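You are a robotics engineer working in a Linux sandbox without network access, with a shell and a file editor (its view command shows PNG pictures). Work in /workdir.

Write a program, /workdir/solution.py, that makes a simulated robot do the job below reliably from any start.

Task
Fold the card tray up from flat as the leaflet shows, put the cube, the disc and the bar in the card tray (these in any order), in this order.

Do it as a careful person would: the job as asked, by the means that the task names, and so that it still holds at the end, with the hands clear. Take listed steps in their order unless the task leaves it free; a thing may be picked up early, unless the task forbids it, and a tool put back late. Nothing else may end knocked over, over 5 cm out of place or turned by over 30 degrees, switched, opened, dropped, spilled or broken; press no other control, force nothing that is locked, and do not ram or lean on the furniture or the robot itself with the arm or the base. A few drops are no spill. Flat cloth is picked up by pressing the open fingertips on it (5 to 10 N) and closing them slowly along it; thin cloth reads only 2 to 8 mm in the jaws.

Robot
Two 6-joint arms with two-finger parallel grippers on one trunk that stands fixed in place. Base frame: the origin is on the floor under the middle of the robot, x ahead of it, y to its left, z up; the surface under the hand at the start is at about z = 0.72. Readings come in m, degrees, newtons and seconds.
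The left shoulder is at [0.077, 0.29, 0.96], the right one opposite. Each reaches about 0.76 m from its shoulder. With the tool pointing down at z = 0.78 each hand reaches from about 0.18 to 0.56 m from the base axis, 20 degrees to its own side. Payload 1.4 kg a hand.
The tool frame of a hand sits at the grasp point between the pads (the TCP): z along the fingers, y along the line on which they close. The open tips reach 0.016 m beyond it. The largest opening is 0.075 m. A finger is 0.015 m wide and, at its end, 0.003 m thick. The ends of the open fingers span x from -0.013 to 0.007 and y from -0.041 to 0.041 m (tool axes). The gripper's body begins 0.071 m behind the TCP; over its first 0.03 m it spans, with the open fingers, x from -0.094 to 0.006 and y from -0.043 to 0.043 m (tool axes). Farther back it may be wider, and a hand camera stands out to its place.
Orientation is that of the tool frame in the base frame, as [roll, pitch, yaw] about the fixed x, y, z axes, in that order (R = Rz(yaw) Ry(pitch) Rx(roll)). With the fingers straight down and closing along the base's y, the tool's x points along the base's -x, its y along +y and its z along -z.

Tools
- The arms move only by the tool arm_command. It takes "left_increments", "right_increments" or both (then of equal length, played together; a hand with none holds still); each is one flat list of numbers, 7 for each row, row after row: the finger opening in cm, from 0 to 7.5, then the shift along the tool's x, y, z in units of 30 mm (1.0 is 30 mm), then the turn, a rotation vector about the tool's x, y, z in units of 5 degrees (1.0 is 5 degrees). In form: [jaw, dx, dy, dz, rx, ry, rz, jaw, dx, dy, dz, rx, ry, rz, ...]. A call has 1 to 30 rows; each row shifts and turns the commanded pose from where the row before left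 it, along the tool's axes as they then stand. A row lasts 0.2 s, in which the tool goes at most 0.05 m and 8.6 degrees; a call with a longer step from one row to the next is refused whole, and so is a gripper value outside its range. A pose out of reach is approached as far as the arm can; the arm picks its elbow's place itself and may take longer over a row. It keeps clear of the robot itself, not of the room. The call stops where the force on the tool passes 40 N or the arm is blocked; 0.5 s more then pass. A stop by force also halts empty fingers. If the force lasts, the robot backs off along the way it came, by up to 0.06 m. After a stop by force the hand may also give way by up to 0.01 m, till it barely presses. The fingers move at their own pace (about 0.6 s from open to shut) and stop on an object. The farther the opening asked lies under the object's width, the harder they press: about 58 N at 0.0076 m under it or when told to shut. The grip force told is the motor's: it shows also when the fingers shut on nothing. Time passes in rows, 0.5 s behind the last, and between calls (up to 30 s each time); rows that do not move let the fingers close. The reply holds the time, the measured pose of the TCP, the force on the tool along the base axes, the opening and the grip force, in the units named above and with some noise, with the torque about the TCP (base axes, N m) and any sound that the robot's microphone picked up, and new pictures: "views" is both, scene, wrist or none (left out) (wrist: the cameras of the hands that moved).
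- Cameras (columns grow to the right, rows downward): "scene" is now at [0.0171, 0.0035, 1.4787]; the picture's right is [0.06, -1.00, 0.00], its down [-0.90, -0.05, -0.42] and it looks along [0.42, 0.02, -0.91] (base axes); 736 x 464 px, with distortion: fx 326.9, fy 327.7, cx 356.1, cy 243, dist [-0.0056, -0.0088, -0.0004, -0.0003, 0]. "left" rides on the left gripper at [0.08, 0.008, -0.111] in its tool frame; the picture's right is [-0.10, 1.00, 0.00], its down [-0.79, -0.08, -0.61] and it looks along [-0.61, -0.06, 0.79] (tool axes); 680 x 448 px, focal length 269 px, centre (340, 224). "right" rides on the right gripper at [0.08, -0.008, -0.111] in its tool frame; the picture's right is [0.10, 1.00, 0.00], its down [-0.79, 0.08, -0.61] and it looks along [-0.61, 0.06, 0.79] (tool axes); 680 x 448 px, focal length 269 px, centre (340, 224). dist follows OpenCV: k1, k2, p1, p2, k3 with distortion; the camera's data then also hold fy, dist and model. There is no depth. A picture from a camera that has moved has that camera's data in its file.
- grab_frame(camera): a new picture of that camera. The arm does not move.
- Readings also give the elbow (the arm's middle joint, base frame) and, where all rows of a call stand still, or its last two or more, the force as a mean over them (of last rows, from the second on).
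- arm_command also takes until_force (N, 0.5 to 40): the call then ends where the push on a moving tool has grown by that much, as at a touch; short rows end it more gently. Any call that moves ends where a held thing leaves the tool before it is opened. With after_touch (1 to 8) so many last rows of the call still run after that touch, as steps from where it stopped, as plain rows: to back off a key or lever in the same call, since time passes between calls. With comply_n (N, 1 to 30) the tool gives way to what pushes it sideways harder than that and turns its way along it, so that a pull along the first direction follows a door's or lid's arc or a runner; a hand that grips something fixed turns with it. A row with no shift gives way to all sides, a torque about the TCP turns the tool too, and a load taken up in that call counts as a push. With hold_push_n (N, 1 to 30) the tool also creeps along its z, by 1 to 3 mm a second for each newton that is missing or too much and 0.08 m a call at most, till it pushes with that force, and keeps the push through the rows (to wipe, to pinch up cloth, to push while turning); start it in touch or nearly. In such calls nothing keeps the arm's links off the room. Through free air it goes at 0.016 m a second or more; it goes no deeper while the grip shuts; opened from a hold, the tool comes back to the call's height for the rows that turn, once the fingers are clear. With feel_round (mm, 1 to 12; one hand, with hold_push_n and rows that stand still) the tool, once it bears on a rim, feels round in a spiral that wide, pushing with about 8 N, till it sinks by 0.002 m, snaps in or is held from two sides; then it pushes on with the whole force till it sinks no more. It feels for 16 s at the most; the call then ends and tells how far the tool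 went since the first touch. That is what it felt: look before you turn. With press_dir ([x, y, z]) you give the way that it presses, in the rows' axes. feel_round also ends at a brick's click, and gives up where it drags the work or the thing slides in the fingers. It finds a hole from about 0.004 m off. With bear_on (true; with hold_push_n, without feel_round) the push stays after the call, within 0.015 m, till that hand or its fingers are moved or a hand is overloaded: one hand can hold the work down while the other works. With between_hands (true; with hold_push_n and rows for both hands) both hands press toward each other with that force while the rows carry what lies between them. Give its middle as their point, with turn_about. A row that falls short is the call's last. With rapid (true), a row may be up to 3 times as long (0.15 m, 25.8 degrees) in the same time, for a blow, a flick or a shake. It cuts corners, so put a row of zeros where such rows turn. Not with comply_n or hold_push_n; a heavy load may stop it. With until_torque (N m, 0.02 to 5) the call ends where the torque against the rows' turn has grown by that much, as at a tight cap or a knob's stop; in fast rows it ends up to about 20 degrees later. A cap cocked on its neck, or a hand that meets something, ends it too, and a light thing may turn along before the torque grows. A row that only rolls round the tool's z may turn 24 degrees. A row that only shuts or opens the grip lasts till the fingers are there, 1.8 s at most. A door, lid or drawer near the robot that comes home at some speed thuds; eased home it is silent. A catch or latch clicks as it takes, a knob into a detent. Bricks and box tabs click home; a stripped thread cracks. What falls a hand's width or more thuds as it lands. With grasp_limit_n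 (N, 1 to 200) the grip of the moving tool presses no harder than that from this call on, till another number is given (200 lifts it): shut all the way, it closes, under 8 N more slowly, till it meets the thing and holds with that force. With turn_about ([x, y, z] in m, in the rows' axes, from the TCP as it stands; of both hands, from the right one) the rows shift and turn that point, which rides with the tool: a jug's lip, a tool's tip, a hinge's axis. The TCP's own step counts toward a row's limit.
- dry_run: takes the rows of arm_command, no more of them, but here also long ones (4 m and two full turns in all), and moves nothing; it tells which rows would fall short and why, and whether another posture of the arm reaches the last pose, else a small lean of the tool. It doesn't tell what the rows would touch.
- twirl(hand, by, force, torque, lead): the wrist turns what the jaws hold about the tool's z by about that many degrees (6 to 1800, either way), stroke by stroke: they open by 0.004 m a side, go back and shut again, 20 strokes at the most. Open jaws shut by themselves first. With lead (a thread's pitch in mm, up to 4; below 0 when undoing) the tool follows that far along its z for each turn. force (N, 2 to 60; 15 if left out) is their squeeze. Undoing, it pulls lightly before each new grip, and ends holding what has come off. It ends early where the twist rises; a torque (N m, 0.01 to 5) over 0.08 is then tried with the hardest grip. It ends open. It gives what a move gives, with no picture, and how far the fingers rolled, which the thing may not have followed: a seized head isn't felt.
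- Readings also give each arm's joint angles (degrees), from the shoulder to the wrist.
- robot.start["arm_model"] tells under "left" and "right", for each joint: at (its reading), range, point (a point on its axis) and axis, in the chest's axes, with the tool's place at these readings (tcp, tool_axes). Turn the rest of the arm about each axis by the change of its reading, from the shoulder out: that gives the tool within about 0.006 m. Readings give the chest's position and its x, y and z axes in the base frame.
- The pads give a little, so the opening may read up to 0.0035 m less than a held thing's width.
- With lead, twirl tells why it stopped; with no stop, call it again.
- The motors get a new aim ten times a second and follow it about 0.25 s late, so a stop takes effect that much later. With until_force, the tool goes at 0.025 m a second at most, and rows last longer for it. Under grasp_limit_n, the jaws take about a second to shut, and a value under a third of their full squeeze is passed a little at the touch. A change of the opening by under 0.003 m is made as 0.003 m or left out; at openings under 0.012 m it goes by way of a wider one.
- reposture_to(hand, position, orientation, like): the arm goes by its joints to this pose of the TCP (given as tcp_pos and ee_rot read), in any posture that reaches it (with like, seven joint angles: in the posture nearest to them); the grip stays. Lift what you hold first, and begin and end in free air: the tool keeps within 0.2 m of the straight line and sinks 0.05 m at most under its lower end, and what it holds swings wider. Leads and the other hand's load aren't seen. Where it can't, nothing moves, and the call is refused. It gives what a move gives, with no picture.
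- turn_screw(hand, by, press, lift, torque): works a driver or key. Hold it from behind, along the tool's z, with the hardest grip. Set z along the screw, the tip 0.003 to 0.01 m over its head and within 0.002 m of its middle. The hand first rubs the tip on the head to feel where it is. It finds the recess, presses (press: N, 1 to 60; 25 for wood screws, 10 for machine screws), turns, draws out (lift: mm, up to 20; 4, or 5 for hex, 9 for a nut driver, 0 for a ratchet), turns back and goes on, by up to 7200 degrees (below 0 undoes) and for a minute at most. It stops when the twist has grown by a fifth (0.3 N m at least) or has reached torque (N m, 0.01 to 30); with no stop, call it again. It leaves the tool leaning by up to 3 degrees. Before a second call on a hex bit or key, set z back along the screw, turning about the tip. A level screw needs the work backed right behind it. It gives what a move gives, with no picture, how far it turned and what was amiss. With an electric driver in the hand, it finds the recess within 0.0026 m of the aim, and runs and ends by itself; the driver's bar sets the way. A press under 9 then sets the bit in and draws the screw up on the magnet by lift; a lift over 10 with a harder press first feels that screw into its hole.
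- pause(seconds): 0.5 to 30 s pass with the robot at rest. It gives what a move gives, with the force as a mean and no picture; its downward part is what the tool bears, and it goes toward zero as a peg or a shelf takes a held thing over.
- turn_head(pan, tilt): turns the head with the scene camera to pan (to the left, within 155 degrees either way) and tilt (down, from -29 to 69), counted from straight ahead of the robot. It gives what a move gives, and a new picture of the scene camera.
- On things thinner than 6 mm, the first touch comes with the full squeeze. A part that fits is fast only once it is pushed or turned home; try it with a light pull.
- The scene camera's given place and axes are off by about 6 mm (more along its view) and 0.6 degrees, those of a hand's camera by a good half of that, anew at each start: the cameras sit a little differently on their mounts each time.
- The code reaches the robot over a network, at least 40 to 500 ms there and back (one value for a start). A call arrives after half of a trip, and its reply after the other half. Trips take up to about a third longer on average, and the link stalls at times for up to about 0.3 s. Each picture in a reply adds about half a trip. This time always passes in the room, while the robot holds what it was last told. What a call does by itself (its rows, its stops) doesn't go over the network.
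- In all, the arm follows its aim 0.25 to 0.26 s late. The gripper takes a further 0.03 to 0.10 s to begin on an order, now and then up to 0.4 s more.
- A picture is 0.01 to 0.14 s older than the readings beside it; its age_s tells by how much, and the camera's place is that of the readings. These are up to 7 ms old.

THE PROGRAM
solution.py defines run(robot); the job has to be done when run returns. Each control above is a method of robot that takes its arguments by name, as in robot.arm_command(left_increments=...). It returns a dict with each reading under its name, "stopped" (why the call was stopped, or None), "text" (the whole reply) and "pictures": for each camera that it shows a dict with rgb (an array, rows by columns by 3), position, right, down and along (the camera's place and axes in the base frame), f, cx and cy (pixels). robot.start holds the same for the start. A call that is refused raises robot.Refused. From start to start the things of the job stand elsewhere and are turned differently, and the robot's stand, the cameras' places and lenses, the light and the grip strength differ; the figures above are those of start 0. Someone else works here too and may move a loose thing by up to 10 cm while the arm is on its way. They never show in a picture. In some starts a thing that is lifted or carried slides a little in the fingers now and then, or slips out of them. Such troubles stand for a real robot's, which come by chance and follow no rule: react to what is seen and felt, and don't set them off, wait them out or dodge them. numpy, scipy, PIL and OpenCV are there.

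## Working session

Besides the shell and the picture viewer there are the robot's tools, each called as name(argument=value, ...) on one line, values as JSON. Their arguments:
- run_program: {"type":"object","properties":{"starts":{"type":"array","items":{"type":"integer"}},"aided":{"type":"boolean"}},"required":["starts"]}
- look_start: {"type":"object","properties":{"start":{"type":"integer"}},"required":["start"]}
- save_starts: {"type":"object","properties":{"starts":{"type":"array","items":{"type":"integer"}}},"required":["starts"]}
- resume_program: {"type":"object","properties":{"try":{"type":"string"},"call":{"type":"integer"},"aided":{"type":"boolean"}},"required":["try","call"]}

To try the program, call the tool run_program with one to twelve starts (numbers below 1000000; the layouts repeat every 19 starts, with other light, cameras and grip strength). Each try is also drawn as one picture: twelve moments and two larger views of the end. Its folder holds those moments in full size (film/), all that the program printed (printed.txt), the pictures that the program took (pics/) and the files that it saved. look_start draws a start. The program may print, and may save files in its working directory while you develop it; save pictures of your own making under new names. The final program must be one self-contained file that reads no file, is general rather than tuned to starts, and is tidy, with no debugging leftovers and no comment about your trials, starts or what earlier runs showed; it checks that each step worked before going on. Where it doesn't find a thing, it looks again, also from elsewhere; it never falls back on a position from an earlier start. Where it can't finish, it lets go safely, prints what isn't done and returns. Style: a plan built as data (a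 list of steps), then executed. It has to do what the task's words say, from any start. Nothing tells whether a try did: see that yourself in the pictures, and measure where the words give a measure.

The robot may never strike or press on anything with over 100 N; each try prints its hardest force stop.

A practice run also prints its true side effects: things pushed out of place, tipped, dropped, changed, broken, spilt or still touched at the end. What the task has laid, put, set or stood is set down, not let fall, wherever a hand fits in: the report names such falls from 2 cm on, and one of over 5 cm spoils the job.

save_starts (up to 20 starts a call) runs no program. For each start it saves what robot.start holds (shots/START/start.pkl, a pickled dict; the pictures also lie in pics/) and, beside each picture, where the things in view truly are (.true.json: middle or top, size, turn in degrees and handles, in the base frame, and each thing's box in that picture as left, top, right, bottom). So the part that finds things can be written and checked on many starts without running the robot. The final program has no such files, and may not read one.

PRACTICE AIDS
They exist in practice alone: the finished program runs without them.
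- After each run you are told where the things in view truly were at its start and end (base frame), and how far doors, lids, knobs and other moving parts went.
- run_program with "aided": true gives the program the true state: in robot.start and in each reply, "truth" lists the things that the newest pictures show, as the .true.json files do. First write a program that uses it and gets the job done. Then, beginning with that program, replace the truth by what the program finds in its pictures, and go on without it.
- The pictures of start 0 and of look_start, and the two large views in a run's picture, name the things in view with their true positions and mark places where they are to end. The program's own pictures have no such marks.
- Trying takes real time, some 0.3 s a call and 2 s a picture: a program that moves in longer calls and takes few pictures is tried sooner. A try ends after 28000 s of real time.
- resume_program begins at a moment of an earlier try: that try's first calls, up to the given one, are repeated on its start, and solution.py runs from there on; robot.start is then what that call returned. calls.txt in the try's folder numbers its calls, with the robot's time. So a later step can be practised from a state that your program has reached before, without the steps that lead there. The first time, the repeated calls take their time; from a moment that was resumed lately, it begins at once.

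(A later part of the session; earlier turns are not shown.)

run_program(starts=[41,44,47,48], aided=true)

```text
start 41: the program ran to its end; ended at 2078 s after 673 calls; force stops 0; side effects: none; picture: runs/083_start41/film.png
truly, at the start (base frame, m): card tray middle [0.375, -0.205, 0.721], turned -137.0 degrees; cube middle [0.636, 0.042, 0.736], turned -165.0 degrees; card tray inside top [0.378, -0.208, 0.723], turned -137.0 degrees; disc middle [0.692, -0.086, 0.73], turned 39.0 degrees; bar middle [0.54, 0.105, 0.729], turned 127.0 degrees; card tray left front ear middle [0.404, -0.058, 0.721], turned to 0.0 degrees (shut 90.0, open 0.0); card tray front wall middle [0.315, -0.141, 0.721], turned to 0.0 degrees (shut 90.0, open 0.0); card tray right outer wall middle [0.284, -0.291, 0.721], turned to 0.0 degrees (shut 90.0, open 0.0); card tray right front ear middle [0.227, -0.226, 0.721], turned to 0.0 degrees (shut 90.0, open 0.0); card tray right wall top middle [0.262, -0.311, 0.721], turned to 0.0 degrees (shut 90.0, open 0.0); card tray right back ear middle [0.346, -0.352, 0.721], turned to 0.0 degrees (shut 90.0, open 0.0); card tray right inner wall middle [0.241, -0.331, 0.721], turned to 0.0 degrees (shut 90.0, open 0.0); card tray back wall middle [0.436, -0.269, 0.721], turned to 0.0 degrees (shut 90.0, open 0.0); card tray left outer wall middle [0.466, -0.119, 0.721], turned to 0.0 degrees (shut 90.0, open 0.0); card tray left wall top middle [0.488, -0.099, 0.721], turned to 0.0 degrees (shut 90.0, open 0.0); card tray left inner wall middle [0.509, -0.079, 0.721], turned to 0.0 degrees (shut 90.0, open 0.0)
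truly, at the end (base frame, m): card tray middle [0.431, -0.104, 0.721], turned 83.0 degrees; cube middle [0.427, -0.165, 0.759], turned -150.0 degrees; card tray inside top [0.427, -0.103, 0.723], turned 83.0 degrees; disc middle [0.436, -0.153, 0.733], turned 36.0 degrees; bar middle [0.432, -0.102, 0.732], turned 98.0 degrees; black air hose middle [0.147, -0.491, 0.724]; black hose plug middle [0.049, -0.393, 0.727], turned -135.0 degrees; red air hose middle [0.114, -0.524, 0.724]; black hose plug middle [0.245, -0.589, 0.727], turned 45.0 degrees; red hose plug middle [0.009, -0.419, 0.727], turned -135.0 degrees; card tray left wall top middle [0.42, -0.198, 0.774], turned to 92.3 degrees (shut 90.0, open 0.0); card tray left back ear middle [0.386, -0.194, 0.746], turned to 89.5 degrees (shut 90.0, open 0.0); yellow air hose middle [0.081, -0.557, 0.724]; card tray left outer wall middle [0.42, -0.202, 0.748], turned to 89.5 degrees (shut 90.0, open 0.0); red hose plug middle [0.219, -0.629, 0.727], turned 45.0 degrees; yellow hose plug middle [-0.024, -0.452, 0.727], turned -135.0 degrees
truly, parts that move: card tray left front ear turns from 90 (shut) to 0 (open) degrees: 0 at the start, -18.8 to 151.9 on the way, 89.5 at the end; card tray front wall turns from 90 (shut) to 0 (open) degrees: 0 at the start, 0 to 144.7 on the way, 89.4 at the end; card tray right outer wall turns from 90 (shut) to 0 (open) degrees: 0 at the start, -0.1 to 90.5 on the way, 89.5 at the end; card tray right front ear turns from 90 (shut) to 0 (open) degrees: 0 at the start, -18.8 to 152.4 on the way, 89.5 at the end; card tray right wall top turns from 90 (shut) to 0 (open) degrees: 0 at the start, -0.1 to 93.8 on the way, 92.2 at the end; card tray right back ear turns from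 90 (shut) to 0 (open) degrees: 0 at the start, -19.7 to 152.3 on the way, 89.5 at the end; card tray right inner wall turns from 90 (shut) to 0 (open) degrees: 0 at the start, 0 to 110.5 on the way, 87 at the end; card tray back wall turns from 90 (shut) to 0 (open) degrees: 0 at the start, 0 to 145.1 on the way, 90.4 at the end
51:stand:tray is not where it was | 87:stand:tray is not where it was | 182:stand:tray is not where it was | 300:crease:tray is not where it was | 321:crease:tray is not where it was | 330:crease:tray is not where it was | 473:roll:tray is not where it was | 594:put:disc is not to be seen | 640:put:cube is not to be seen | 647:put:cube is not to be seen | UNDONE [] clicks {('locked', 1): 2, ('locked', -1): 2} calls 673 t 2074

start 44: the program ran to its end; ended at 1627 s after 585 calls; force stops 0; side effects: none; picture: runs/083_start44/film.png
truly, at the start (base frame, m): card tray middle [0.404, -0.051, 0.721], turned -149.0 degrees; cube middle [0.55, 0.198, 0.736], turned -84.0 degrees; card tray inside top [0.406, -0.055, 0.723], turned -149.0 degrees; disc middle [0.613, 0.104, 0.73], turned 138.0 degrees; bar middle [0.644, 0.205, 0.729], turned 64.0 degrees; card tray right outer wall middle [0.297, -0.116, 0.721], turned to 0.0 degrees (shut 90.0, open 0.0); card tray right wall top middle [0.271, -0.131, 0.721], turned to 0.0 degrees (shut 90.0, open 0.0); card tray right front ear middle [0.255, -0.04, 0.721], turned to 0.0 degrees (shut 90.0, open 0.0); card tray right inner wall middle [0.246, -0.146, 0.721], turned to 0.0 degrees (shut 90.0, open 0.0); card tray right back ear middle [0.344, -0.189, 0.721], turned to 0.0 degrees (shut 90.0, open 0.0); card tray front wall middle [0.359, 0.024, 0.721], turned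 to 0.0 degrees (shut 90.0, open 0.0); card tray back wall middle [0.449, -0.127, 0.721], turned to 0.0 degrees (shut 90.0, open 0.0); card tray left outer wall middle [0.512, 0.013, 0.721], turned to 0.0 degrees (shut 90.0, open 0.0); card tray left front ear middle [0.464, 0.086, 0.721], turned to 0.0 degrees (shut 90.0, open 0.0); card tray left back ear middle [0.554, -0.063, 0.721], turned to 0.0 degrees (shut 90.0, open 0.0); card tray left wall top middle [0.537, 0.028, 0.721], turned to 0.0 degrees (shut 90.0, open 0.0)
truly, at the end (base frame, m): card tray middle [0.412, -0.074, 0.721], turned -88.0 degrees; cube middle [0.405, -0.035, 0.739], turned -86.0 degrees; card tray inside top [0.416, -0.074, 0.723], turned -88.0 degrees; disc middle [0.406, -0.125, 0.733], turned 68.0 degrees; bar middle [0.419, -0.081, 0.732], turned 78.0 degrees; black hose plug middle [0.21, -0.483, 0.727], turned 45.0 degrees; black air hose middle [0.111, -0.385, 0.724]; red hose plug middle [0.184, -0.523, 0.727], turned 45.0 degrees; red air hose middle [0.079, -0.418, 0.724]; yellow hose plug middle [0.15, -0.556, 0.727], turned 45.0 degrees; yellow air hose middle [0.046, -0.451, 0.724]; black hose plug middle [0.014, -0.287, 0.727], turned -135.0 degrees; card tray right front ear middle [0.382, -0.171, 0.746], turned to 89.5 degrees (shut 90.0, open 0.0); card tray right wall top middle [0.416, -0.169, 0.774], turned to 92.4 degrees (shut 90.0, open 0.0); card tray right outer wall middle [0.416, -0.173, 0.748], turned to 89.5 degrees (shut 90.0, open 0.0); card tray left wall top middle [0.408, 0.021, 0.774], turned to 92.5 degrees (shut 90.0, open 0.0)
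truly, parts that move: card tray right outer wall turns from 90 (shut) to 0 (open) degrees: 0 at the start, -0.1 to 90.5 on the way, 89.5 at the end; card tray right wall top turns from 90 (shut) to 0 (open) degrees: 0 at the start, 0 to 93.9 on the way, 92.4 at the end; card tray right front ear turns from 90 (shut) to 0 (open) degrees: 0 at the start, -19.2 to 152.5 on the way, 89.5 at the end; card tray right inner wall turns from 90 (shut) to 0 (open) degrees: 0 at the start, 0 to 110.2 on the way, 86.8 at the end; card tray right back ear turns from 90 (shut) to 0 (open) degrees: 0 at the start, -18.9 to 151.2 on the way, 89.5 at the end; card tray front wall turns from 90 (shut) to 0 (open) degrees: 0 at the start, 0 to 144.9 on the way, 90.6 at the end; card tray back wall turns from 90 (shut) to 0 (open) degrees: 0 at the start, 0 to 144.7 on the way, 89.4 at the end; card tray left outer wall turns from 90 (shut) to 0 (open) degrees: 0 at the start, -0.1 to 90.5 on the way, 89.5 at the end
42:learn:blank was moved meanwhile | 78:learn:blank was moved meanwhile | 267:stand:right arm was held up: out of reach | 415:swing:tray is not where it was | 459:roll:tray is not where it was | 537:put:bar cannot be reached | UNDONE [] clicks {('locked', 1): 2, ('locked', -1): 2} calls 585 t 1624

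start 47: the program ran to its end; ended at 800 s after 273 calls; force stops 0; side effects: none; picture: runs/083_start47/film.png
truly, at the start (base frame, m): card tray middle [0.442, -0.201, 0.721], turned -99.0 degrees; cube middle [0.531, 0.044, 0.736], turned 74.0 degrees; card tray inside top [0.446, -0.202, 0.723], turned -99.0 degrees; disc middle [0.392, 0.056, 0.73], turned -127.0 degrees; bar middle [0.65, -0.151, 0.729], turned 107.0 degrees; card tray left front ear middle [0.377, -0.067, 0.721], turned to 0.0 degrees (shut 90.0, open 0.0); card tray left inner wall middle [0.472, -0.019, 0.721], turned to 0.0 degrees (shut 90.0, open 0.0); card tray left wall top middle [0.468, -0.048, 0.721], turned to 0.0 degrees (shut 90.0, open 0.0); card tray front wall middle [0.355, -0.187, 0.721], turned to 0.0 degrees (shut 90.0, open 0.0); card tray right front ear middle [0.337, -0.308, 0.721], turned to 0.0 degrees (shut 90.0, open 0.0); card tray left outer wall middle [0.463, -0.078, 0.721], turned to 0.0 degrees (shut 90.0, open 0.0); card tray right outer wall middle [0.422, -0.325, 0.721], turned to 0.0 degrees (shut 90.0, open 0.0); card tray right wall top middle [0.417, -0.354, 0.721], turned to 0.0 degrees (shut 90.0, open 0.0); card tray right inner wall middle [0.413, -0.383, 0.721], turned to 0.0 degrees (shut 90.0, open 0.0); card tray back wall middle [0.529, -0.215, 0.721], turned to 0.0 degrees (shut 90.0, open 0.0); card tray left back ear middle [0.548, -0.095, 0.721], turned to 0.0 degrees (shut 90.0, open 0.0)
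truly, at the end (base frame, m): card tray middle [0.389, -0.216, 0.721], turned -101.0 degrees; cube middle [0.531, 0.044, 0.736], turned 74.0 degrees; card tray inside top [0.393, -0.216, 0.723], turned -101.0 degrees; disc middle [0.392, 0.056, 0.73], turned -127.0 degrees; bar middle [0.65, -0.151, 0.729], turned 107.0 degrees; card tray right front ear middle [0.284, -0.32, 0.733], turned to 0.1 degrees (shut 90.0, open 0.0); card tray right inner wall middle [0.355, -0.397, 0.722], turned to -0.0 degrees (shut 90.0, open 0.0); card tray right wall top middle [0.36, -0.368, 0.722], turned to -0.0 degrees (shut 90.0, open 0.0); card tray right outer wall middle [0.366, -0.338, 0.722], turned to 0.1 degrees (shut 90.0, open 0.0); card tray front wall middle [0.306, -0.2, 0.733], turned to 26.7 degrees (shut 90.0, open 0.0); card tray right back ear middle [0.45, -0.351, 0.732], turned to 0.1 degrees (shut 90.0, open 0.0); black air hose middle [0.04, -0.527, 0.724]; black hose plug middle [0.139, -0.624, 0.727], turned 45.0 degrees; leaflet middle [0.551, -0.474, 0.853], turned -145.0 degrees; card tray back wall middle [0.474, -0.232, 0.732], turned to 23.4 degrees (shut 90.0, open 0.0); red air hose middle [0.008, -0.559, 0.724]
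truly, parts that move: card tray left front ear turns from 90 (shut) to 0 (open) degrees: 0 at the start, 0 to 0.2 on the way, 0.1 at the end; card tray left inner wall turns from 90 (shut) to 0 (open) degrees: 0 at the start, 0 to 0 on the way, -0 at the end; card tray left wall top turns from 90 (shut) to 0 (open) degrees: 0 at the start, 0 to 0 on the way, -0 at the end; card tray front wall turns from 90 (shut) to 0 (open) degrees: 0 at the start, 0 to 50.9 on the way, 26.7 at the end; card tray right front ear turns from 90 (shut) to 0 (open) degrees: 0 at the start, 0 to 0.1 on the way, 0.1 at the end; card tray left outer wall turns from 90 (shut) to 0 (open) degrees: 0 at the start, 0 to 0.3 on the way, 0.1 at the end; card tray right outer wall turns from 90 (shut) to 0 (open) degrees: 0 at the start, 0 to 0.7 on the way, 0.1 at the end; card tray right wall top turns from 90 (shut) to 0 (open) degrees: 0 at the start, 0 to 0 on the way, -0 at the end
96:stand:tray is not where it was | 161:stand:tray is not where it was | 243:stand:tray is not where it was | 273:stand:e is no room to go on | 273:stand:e is no room to go on | 273:stand:e is no room to go on | 273:stand:e is no room to go on | 273:stand:e is no room to go on | 273:stand:e is no room to go on | 273:stand:e is no room to go on | 273:stand:e is no room to go on | 273:stand:e is no room to go on | 273:stand:e is no room to go on | 273:stand:e is no room to go on | 273:stand:e is no room to go on | 273:stand:e is no room to go on | UNDONE ['stand the long walls up'] clicks {} calls 273 t 799

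start 48: the program ran to its end; ended at 1913 s after 703 calls; force stops 1, the hardest at 40 N; side effects: none; picture: runs/083_start48/film.png
truly, at the start (base frame, m): card tray middle [0.384, -0.102, 0.721], turned -132.0 degrees; cube middle [0.686, -0.085, 0.736], turned 31.0 degrees; card tray inside top [0.387, -0.105, 0.723], turned -132.0 degrees; disc middle [0.667, 0.176, 0.73], turned -100.0 degrees; bar middle [0.578, 0.118, 0.729], turned -167.0 degrees; card tray right outer wall middle [0.3, -0.195, 0.721], turned to 0.0 degrees (shut 90.0, open 0.0); card tray right back ear middle [0.367, -0.251, 0.721], turned to 0.0 degrees (shut 90.0, open 0.0); card tray right wall top middle [0.28, -0.217, 0.721], turned to 0.0 degrees (shut 90.0, open 0.0); card tray right inner wall middle [0.261, -0.239, 0.721], turned to 0.0 degrees (shut 90.0, open 0.0); card tray back wall middle [0.45, -0.161, 0.721], turned to 0.0 degrees (shut 90.0, open 0.0); card tray right front ear middle [0.238, -0.135, 0.721], turned to 0.0 degrees (shut 90.0, open 0.0); card tray front wall middle [0.319, -0.043, 0.721], turned to 0.0 degrees (shut 90.0, open 0.0); card tray left outer wall middle [0.468, -0.009, 0.721], turned to 0.0 degrees (shut 90.0, open 0.0); card tray left back ear middle [0.53, -0.07, 0.721], turned to 0.0 degrees (shut 90.0, open 0.0); card tray left front ear middle [0.402, 0.047, 0.721], turned to 0.0 degrees (shut 90.0, open 0.0); card tray left wall top middle [0.488, 0.013, 0.721], turned to 0.0 degrees (shut 90.0, open 0.0)
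truly, at the end (base frame, m): card tray middle [0.456, -0.074, 0.721], turned 86.0 degrees; cube middle [0.45, -0.122, 0.739], turned 70.0 degrees; card tray inside top [0.452, -0.073, 0.723], turned 86.0 degrees; disc middle [0.468, -0.029, 0.733], turned -108.0 degrees; bar middle [0.455, -0.078, 0.732], turned -110.0 degrees; black air hose middle [0.182, -0.456, 0.724]; red air hose middle [0.149, -0.489, 0.724]; yellow air hose middle [0.116, -0.521, 0.724]; black hose plug middle [0.28, -0.553, 0.727], turned 45.0 degrees; red hose plug middle [0.254, -0.594, 0.727], turned 45.0 degrees; yellow hose plug middle [0.221, -0.627, 0.727], turned 45.0 degrees; card tray left wall top middle [0.449, -0.169, 0.774], turned to 92.5 degrees (shut 90.0, open 0.0); card tray left outer wall middle [0.449, -0.172, 0.748], turned to 89.5 degrees (shut 90.0, open 0.0); card tray left inner wall middle [0.449, -0.165, 0.748], turned to 86.8 degrees (shut 90.0, open 0.0); card tray right wall top middle [0.463, 0.021, 0.774], turned to 92.1 degrees (shut 90.0, open 0.0); card tray left front ear middle [0.483, -0.171, 0.747], turned to 89.5 degrees (shut 90.0, open 0.0)
truly, parts that move: card tray right outer wall turns from 90 (shut) to 0 (open) degrees: 0 at the start, -0.1 to 90.6 on the way, 89.5 at the end; card tray right back ear turns from 90 (shut) to 0 (open) degrees: 0 at the start, -22.6 to 152 on the way, 89.5 at the end; card tray right wall top turns from 90 (shut) to 0 (open) degrees: 0 at the start, 0 to 93.8 on the way, 92.1 at the end; card tray right inner wall turns from 90 (shut) to 0 (open) degrees: 0 at the start, 0 to 110.4 on the way, 87.1 at the end; card tray back wall turns from 90 (shut) to 0 (open) degrees: 0 at the start, 0 to 146.2 on the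 way, 90 at the end; card tray right front ear turns from 90 (shut) to 0 (open) degrees: 0 at the start, -13.1 to 152.5 on the way, 89.5 at the end; card tray front wall turns from 90 (shut) to 0 (open) degrees: 0 at the start, 0 to 142.7 on the way, 89.4 at the end; card tray left outer wall turns from 90 (shut) to 0 (open) degrees: 0 at the start, -0.2 to 90.5 on the way, 89.5 at the end
42:learn:blank was moved meanwhile | 78:learn:blank was moved meanwhile | 210:stand:right arm was held up: stopped in row 1  | 338:crease:tray is not where it was | 383:swing:tray is not where it was | 462:swing:tray is not where it was | 504:roll:tray is not where it was | 513:roll:tray is not where it was | 618:put:tray is not where it was | 681:put:cube is not to be seen | UNDONE [] clicks {('locked', 1): 2, ('locked', -1): 2} calls 703 t 1911
```

```bash
cd /workdir/dev; ls -la; wc -l f*.py; cat mk.sh; cat x3.py; cat dh.py
```

```text
total 1032
drwxr-xr-x 2 agent agent   4096 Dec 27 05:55 .
drwxr-xr-x 9 agent agent   4096 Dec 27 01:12 ..
-rw-r--r-- 1 agent agent   4045 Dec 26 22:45 arm0.py
-rw-r--r-- 1 agent agent   1358 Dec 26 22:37 base.py
-rw-r--r-- 1 agent agent  68067 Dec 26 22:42 cal.pkl
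-rw-r--r-- 1 agent agent   2170 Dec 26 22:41 cal1.py
-rw-r--r-- 1 agent agent   2927 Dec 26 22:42 cal2.py
-rw-r--r-- 1 agent agent 503702 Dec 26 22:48 cal3.pkl
-rw-r--r-- 1 agent agent   3230 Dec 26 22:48 cal3.py
-rw-r--r-- 1 agent agent   3214 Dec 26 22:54 cal4.py
-rw-r--r-- 1 agent agent   3131 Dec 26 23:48 chain2.py
-rw-r--r-- 1 agent agent   6771 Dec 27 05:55 dh.py
-rw-r--r-- 1 agent agent    622 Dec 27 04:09 draw.py
-rw-r--r-- 1 agent agent    409 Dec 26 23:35 dry.py
-rw-r--r-- 1 agent agent   1471 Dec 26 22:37 e1.py
-rw-r--r-- 1 agent agent    589 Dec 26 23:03 e10.py
-rw-r--r-- 1 agent agent   1523 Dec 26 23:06 e11.py
-rw-r--r-- 1 agent agent   1579 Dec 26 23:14 e12.py
-rw-r--r-- 1 agent agent   1559 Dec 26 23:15 e13.py
-rw-r--r-- 1 agent agent   1196 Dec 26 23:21 e14.py
-rw-r--r-- 1 agent agent   2325 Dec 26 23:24 e15.py
-rw-r--r-- 1 agent agent   2111 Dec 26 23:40 e16.py
-rw-r--r-- 1 agent agent   1056 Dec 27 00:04 e17.py
-rw-r--r-- 1 agent agent   1307 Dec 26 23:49 e18.py
-rw-r--r-- 1 agent agent    932 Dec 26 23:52 e19.py
-rw-r--r-- 1 agent agent   1917 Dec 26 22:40 e2.py
-rw-r--r-- 1 agent agent   1877 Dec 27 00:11 e20.py
-rw-r--r-- 1 agent agent    942 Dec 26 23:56 e21.py
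-rw-r--r-- 1 agent agent   1337 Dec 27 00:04 e22.py
-rw-r--r-- 1 agent agent   4626 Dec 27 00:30 e23.py
-rw-r--r-- 1 agent agent   1402 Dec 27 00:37 e24.py
-rw-r--r-- 1 agent agent   1235 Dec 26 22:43 e3.py
-rw-r--r-- 1 agent agent    155 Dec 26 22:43 e4.py
-rw-r--r-- 1 agent agent    965 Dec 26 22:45 e5.py
-rw-r--r-- 1 agent agent    831 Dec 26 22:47 e6.py
-rw-r--r-- 1 agent agent    113 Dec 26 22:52 e7.py
-rw-r--r-- 1 agent agent   1738 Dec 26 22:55 e8.py
-rw-r--r-- 1 agent agent   1509 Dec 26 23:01 e9.py
-rw-r--r-- 1 agent agent    259 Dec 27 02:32 ed.py
-rw-r--r-- 1 agent agent   3573 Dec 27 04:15 f1_base.py
-rw-r--r-- 1 agent agent   7301 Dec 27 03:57 f2_things.py
-rw-r--r-- 1 agent agent  14262 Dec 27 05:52 f3_see.py
-rw-r--r-- 1 agent agent  11166 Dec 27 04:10 f4_arm.py
-rw-r--r-- 1 agent agent  11141 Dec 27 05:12 f5_move.py
-rw-r--r-- 1 agent agent  14726 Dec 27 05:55 f6_folds.py
-rw-r--r-- 1 agent agent   5397 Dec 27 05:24 f7_plan.py
-rw-r--r-- 1 agent agent  19035 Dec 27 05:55 f8_job.py
-rw-r--r-- 1 agent agent    749 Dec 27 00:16 fake.py
-rw-r--r-- 1 agent agent   2887 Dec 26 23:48 fit2.py
-rw-r--r-- 1 agent agent   1149 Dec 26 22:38 geo1.py
-rw-r--r-- 1 agent agent   1729 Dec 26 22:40 kin.py
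-rw-r--r-- 1 agent agent   1186 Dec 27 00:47 leaflets.pkl
-rw-r--r-- 1 agent agent   1795 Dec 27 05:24 lg.py
-rw-r--r-- 1 agent agent   1363 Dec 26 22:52 map1.py
-rwxr-xr-x 1 agent agent    407 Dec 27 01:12 mk.sh
-rw-r--r-- 1 agent agent    929 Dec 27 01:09 mkworlds.py
-rw-r--r-- 1 agent agent   1237 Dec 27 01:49 mkworlds2.py
-rw-r--r-- 1 agent agent    964 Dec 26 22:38 mont.py
-rw-r--r-- 1 agent agent    686 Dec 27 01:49 old_crease.py
-rw-r--r-- 1 agent agent   1602 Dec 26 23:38 plate1.py
-rw-r--r-- 1 agent agent    270 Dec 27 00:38 r.py
-rw-r--r-- 1 agent agent   1069 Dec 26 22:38 rect.py
-rw-r--r-- 1 agent agent    526 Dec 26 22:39 rect2.py
-rw-r--r-- 1 agent agent   8689 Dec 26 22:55 s_arm.py
-rw-r--r-- 1 agent agent   2922 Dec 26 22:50 s_base.py
-rw-r--r-- 1 agent agent   7458 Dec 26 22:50 s_view.py
-rw-r--r-- 1 agent agent   1860 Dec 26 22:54 t_apex.py
-rw-r--r-- 1 agent agent   1965 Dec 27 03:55 t_check.py
-rw-r--r-- 1 agent agent    858 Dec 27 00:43 t_col.py
-rw-r--r-- 1 agent agent   2539 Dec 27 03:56 t_cube.py
-rw-r--r-- 1 agent agent   1891 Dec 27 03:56 t_find.py
-rw-r--r-- 1 agent agent   1418 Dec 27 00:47 t_fit.py
-rw-r--r-- 1 agent agent   1884 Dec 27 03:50 t_fric.py
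-rw-r--r-- 1 agent agent   1544 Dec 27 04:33 t_grip.py
-rw-r--r-- 1 agent agent   1175 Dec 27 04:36 t_hyst.py
-rw-r--r-- 1 agent agent    680 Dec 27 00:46 t_leaf.py
-rw-r--r-- 1 agent agent   2513 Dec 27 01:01 t_map.py
-rw-r--r-- 1 agent agent    693 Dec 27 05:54 t_moved.py
-rw-r--r-- 1 agent agent   1779 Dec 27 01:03 t_parts.py
-rw-r--r-- 1 agent agent   2004 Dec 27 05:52 t_parts2.py
-rw-r--r-- 1 agent agent   2727 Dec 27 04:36 t_pic.py
-rw-r--r-- 1 agent agent   3150 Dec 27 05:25 t_plan.py
-rw-r--r-- 1 agent agent   2317 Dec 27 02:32 t_refit.py
-rw-r--r-- 1 agent agent    892 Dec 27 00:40 t_room.py
-rw-r--r-- 1 agent agent   2901 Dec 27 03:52 t_spot.py
-rw-r--r-- 1 agent agent   1458 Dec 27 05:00 t_stiff.py
-rw-r--r-- 1 agent agent   1082 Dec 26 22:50 t_tips.py
-rw-r--r-- 1 agent agent    892 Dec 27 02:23 tab.py
-rw-r--r-- 1 agent agent   3963 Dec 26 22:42 vis0.py
-rw-r--r-- 1 agent agent  11260 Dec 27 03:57 worlds.pkl
-rw-r--r-- 1 agent agent    971 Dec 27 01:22 x1.py
-rw-r--r-- 1 agent agent     94 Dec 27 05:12 x2.py
-rw-r--r-- 1 agent agent    792 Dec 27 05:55 x3.py
-rw-r--r-- 1 agent agent   5187 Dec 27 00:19 xp.py
  127 f1_base.py
  170 f2_things.py
  256 f3_see.py
  212 f4_arm.py
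  194 f5_move.py
  268 f6_folds.py
  101 f7_plan.py
  363 f8_job.py
   12 fake.py
   38 fit2.py
 1741 total
#!/bin/bash
# ./mk.sh            -> the final program;  ./mk.sh 'SETTINGS' [files] -> with the dev harness
cd /workdir/dev; cat f1_base.py f2_things.py f3_see.py f4_arm.py f5_move.py f6_folds.py f7_plan.py f8_job.py > ../solution.py
if [ $# -gt 0 ]; then cat dh.py >> ../solution.py; echo "$1" >> ../solution.py; shift; for f in $@; do cat $f >> ../solution.py; done; fi
python -m py_compile ../solution.py
_wrapped=wrapped; RNG=None
def wrapped(step):
    inner=_wrapped(step)
    def act(job):
        global RNG
        RNG=RNG or np.random.default_rng(int(job.hands.robot.start['left_tcp_pos'][0]*1e5))
        def jump(): a=RNG.uniform(0,360); d=RNG.uniform(.02,.1); return np.array([d*cos(a),d*sin(a),RNG.uniform(-20,20)])
        w=step.aim.split()[0]
        if w not in('find',) and RNG.random()<(.5 if w=='learn' else .2):
            j=jump(); job.note_tray(job.tray.changed(j)); print('FAKE tray',j*(1000,1000,1))
        elif w=='put' and RNG.random()<.5:
            k=[k for k in PARTS if k.name in step.aim][0]
            if k in job.parts: j=jump(); job.parts[k]=job.parts[k].changed(j); print('FAKE',k.name,j*(1000,1000,1))
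        inner.act(job)
    return replace(step,act=act)


# ======================================================================== dev harness
import pickle, time, traceback, os
np.set_printoptions(precision=1, suppress=True, linewidth=200)
RESUME, UNTIL, ACTS, VERBOSE = None, 99, 999, False
class Halt(Exception): pass
say, TRACE, SUMMARY = print, open('trace.txt', 'w'), []
def print(*a):
    say(*a, file=TRACE, flush=True); s = ' '.join(map(str, a))
    if any(s.startswith(p.aim + ':') for p in PLAN): SUMMARY.append(f"{JOB.hands.robot.n}:{s.split()[0]}:{s.split(': ', 1)[1][4:44]}")
    elif s.startswith(('UNDONE', 'halt', 'Traceback')) or 'File' in s: SUMMARY.append(s)
class Spy:
    def __init__(s, robot, state):
        s.r, s.Refused, s.log = robot, robot.Refused, []
        s.start = state['start'] if state else dict(robot.start)
        s.n, s.known = (state['n'], state['known']) if state else (0, {})
        s.t = robot.start['time_s']; s.note(robot.start)
    def note(s, o):
        if o.get('pictures') and 'truth' in o: s.known.update({t['name']: t for t in o['truth']})
        s.t = o.get('time_s', s.t)
    def __getattr__(s, name):
        def f(**kw):
            if VERBOSE and name == 'arm_command': kw['views'] = VERBOSE
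            o = getattr(s.r, name)(**kw); s.n += 1; s.note(o)
            s.log.append((s.n, name, kw, {k: bool(v) if k == 'pictures' else v for k, v in o.items()}))
            for line in o['text'].split('\n'):
                if not line.startswith(('left_', 'right_', 'chest', 'head', 'time', 'left joints', 'right joints', 'truth', 'stops so far')) and line.strip() not in ('', 'taken'): print(f'   [{s.n}]', line[:150])
            return o
        return f
def short(c): return c[0][0] + ''.join('+' if k > 0 else '-' for k in c[1:])
def true_angles(job):
    K = job.hands.robot.known
    if 'card tray' not in K: return {}
    f = 1 if abs(wrap(K['card tray']['yaw'] - job.tray.frame.yaw)) < 90 else -1
    E, S = {f: 'right', -f: 'left'}, {f: 'back', -f: 'front'}
    name = lambda c: f'{S[c[1]]} wall' if c[0] == 'wall' else f'{E[c[1]]} {S[c[2]]} ear' if c[0] == 'ear' else E[c[1]] + {'outer': ' outer wall', 'top': ' wall top', 'inner': ' inner wall'}[c[0]]
    return {c: K.get('card tray ' + name(c), {'now': np.nan})['now'] for c in Tray.CREASES}
def report(job):
    if not job.tray: return ''
    K, T, t = job.hands.robot.known, true_angles(job), job.tray
    s = f'({t.frame.pose[0]:.3f},{t.frame.pose[1]:.3f},{wrap(t.frame.yaw):.0f})'
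    if T: s += f" err {(t.frame.pose[:2] - K['card tray']['centre'][:2]) * 1000} {wrap(t.frame.yaw - K['card tray']['yaw'], 180):.0f}"
    old = getattr(job, 'shown', {}); job.shown = {c: (a, T.get(c, a)) for c, a in t.angles.items()}
    for c, (a, b) in reversed(job.shown.items()):
        if max(abs(a - old.get(c, (0, 0))[0]), abs(b - old.get(c, (0, 0))[1])) > 2.5: s += f' {short(c)} {a:.0f}' + (f'/{b:.0f}' if T else '')
        else: job.shown[c] = old.get(c, (0, 0))
    return s
def parts_report(job):
    K = job.hands.robot.known
    return ' '.join(f"{k.name}{'*' * (k in job.placed)} " + (f"{(p.frame.pose[:2] - K[k.name]['centre'][:2]) * 1000}{wrap(p.frame.yaw - K[k.name]['yaw'] - 90, k.period):.0f}" if k.name in K else str(p.frame.pose * (1000, 1000, 1))) for k, p in job.parts.items())
def save_state(job):
    spy = job.hands.robot
    d = dict(start=spy.start, n=spy.n, known=spy.known, head=dict(job.hands.cameras['scene'].__dict__),
             arms=[{k: v for k, v in a.__dict__.items() if k != 'chain'} for a in job.hands.arms],
             table=job.table and job.table.points()[:, :2], tray=job.tray and (job.tray.frame.pose, job.tray.angles), marks=job.tray and job.tray.marks, leaflet=job.leaflet and job.leaflet.frame.pose,
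             parts={k.name: p.frame.pose for k, p in job.parts.items()}, placed=[k.name for k in job.placed],
             rest={k: v for k, v in job.__dict__.items() if k not in ('hands', 'arms', 'table', 'tray', 'leaflet', 'parts', 'placed', 'head_poses', 'shown')})
    pickle.dump(d, open(f'state_{spy.n}.pkl', 'wb'))
def load_state(job, d):
    job.hands.cameras['scene'].__dict__.update(d['head'])
    for a, v in zip(job.hands.arms, d['arms']): a.__dict__.update(v)
    if d['tray']: job.table, job.tray, job.leaflet = Table(d['table']), Tray(*d['tray']), Leaflet(d['leaflet'])
    if d['tray']: job.tray = job.tray.marked(*d.get('marks', d['rest'].get('marks', ())))
    job.parts = {k: k(d['parts'][k.name]) for k in PARTS if k.name in d['parts']}; job.placed = {k for k in PARTS if k.name in d['placed']}
    job.__dict__.update({k: v for k, v in d['rest'].items() if k != 'clicks' or 'marks' in d['rest'] or 'marks' in d})
def pack(view): return {k: v.astype(np.float16) if k in ('hue', 'light', 'open') else v for k, v in view.__dict__.items()}
_fit_tray, _follow, FITS, NOTES = fit_tray, Hands.follow, [], []
def fit_tray(views, tray, outcomes, span, yaws):
    out = _fit_tray(views, tray, outcomes, span, yaws); NOTES.append(f'q{out[1]:.2f}')
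    pickle.dump(dict(views=[pack(v) for v in views], tray=(tray.frame.pose, tray.angles), marks=tray.marks, outcomes=outcomes, span=span, yaws=yaws,
                     out=(out[0].frame.pose, out[0].angles, out[1]), truth=JOB.tray and true_angles(JOB), known=JOB.hands.robot.known), open(f'fit_{JOB.hands.robot.n}.pkl', 'wb'))
    return out
def follow(self, arm, frame, stops):
    if len(stops) > 1:
        R = stops[0].R
        NOTES.append(f'{arm.hand[0]}{len(stops)}@{self.robot.n}')
    _follow(self, arm, frame, stops)
Hands.follow = follow
def wrapped(step):
    def act(job):
        global ACTS
        if ACTS <= 0: raise Halt
        ACTS -= 1
        try: step.act(job)
        finally:
            print(f"{job.hands.robot.n} t{job.hands.robot.t:.0f} {step.aim.split()[0]} {' '.join(NOTES)} {report(job)} {parts_report(job) if step.aim.split()[0] in ('put', 'find', 'learn') else ''}"); NOTES.clear()
            if not job.away(): save_state(job)
    return replace(step, act=act)
def run(robot):
    global JOB
    state = RESUME and pickle.load(open('/workdir/runs/' + RESUME, 'rb'))
    if state: open('resumed.txt', 'w').write(RESUME)
    spy = Spy(robot, state); JOB = job = Job(spy)
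    if state: load_state(job, state); report(job) if job.tray else 0
    try:
        if 'experiment' in globals(): return experiment(job)
        undone = carry_out(job, [wrapped(s) for s in PLAN[state['step'] if state and 'step' in state else FIRST:UNTIL]])
        print('UNDONE', [s.aim for s in undone][:1], 'clicks', {k: len(v) for k, v in job.clicks.items() if v})
    except Halt: print('halt')
    except Exception: print(traceback.format_exc()[-900:])
    finally: pickle.dump(spy.log, open('log.pkl', 'wb')); say(' | '.join(SUMMARY)[-700:], f'calls {spy.n} t {spy.t:.0f}')
FIRST = 0
```

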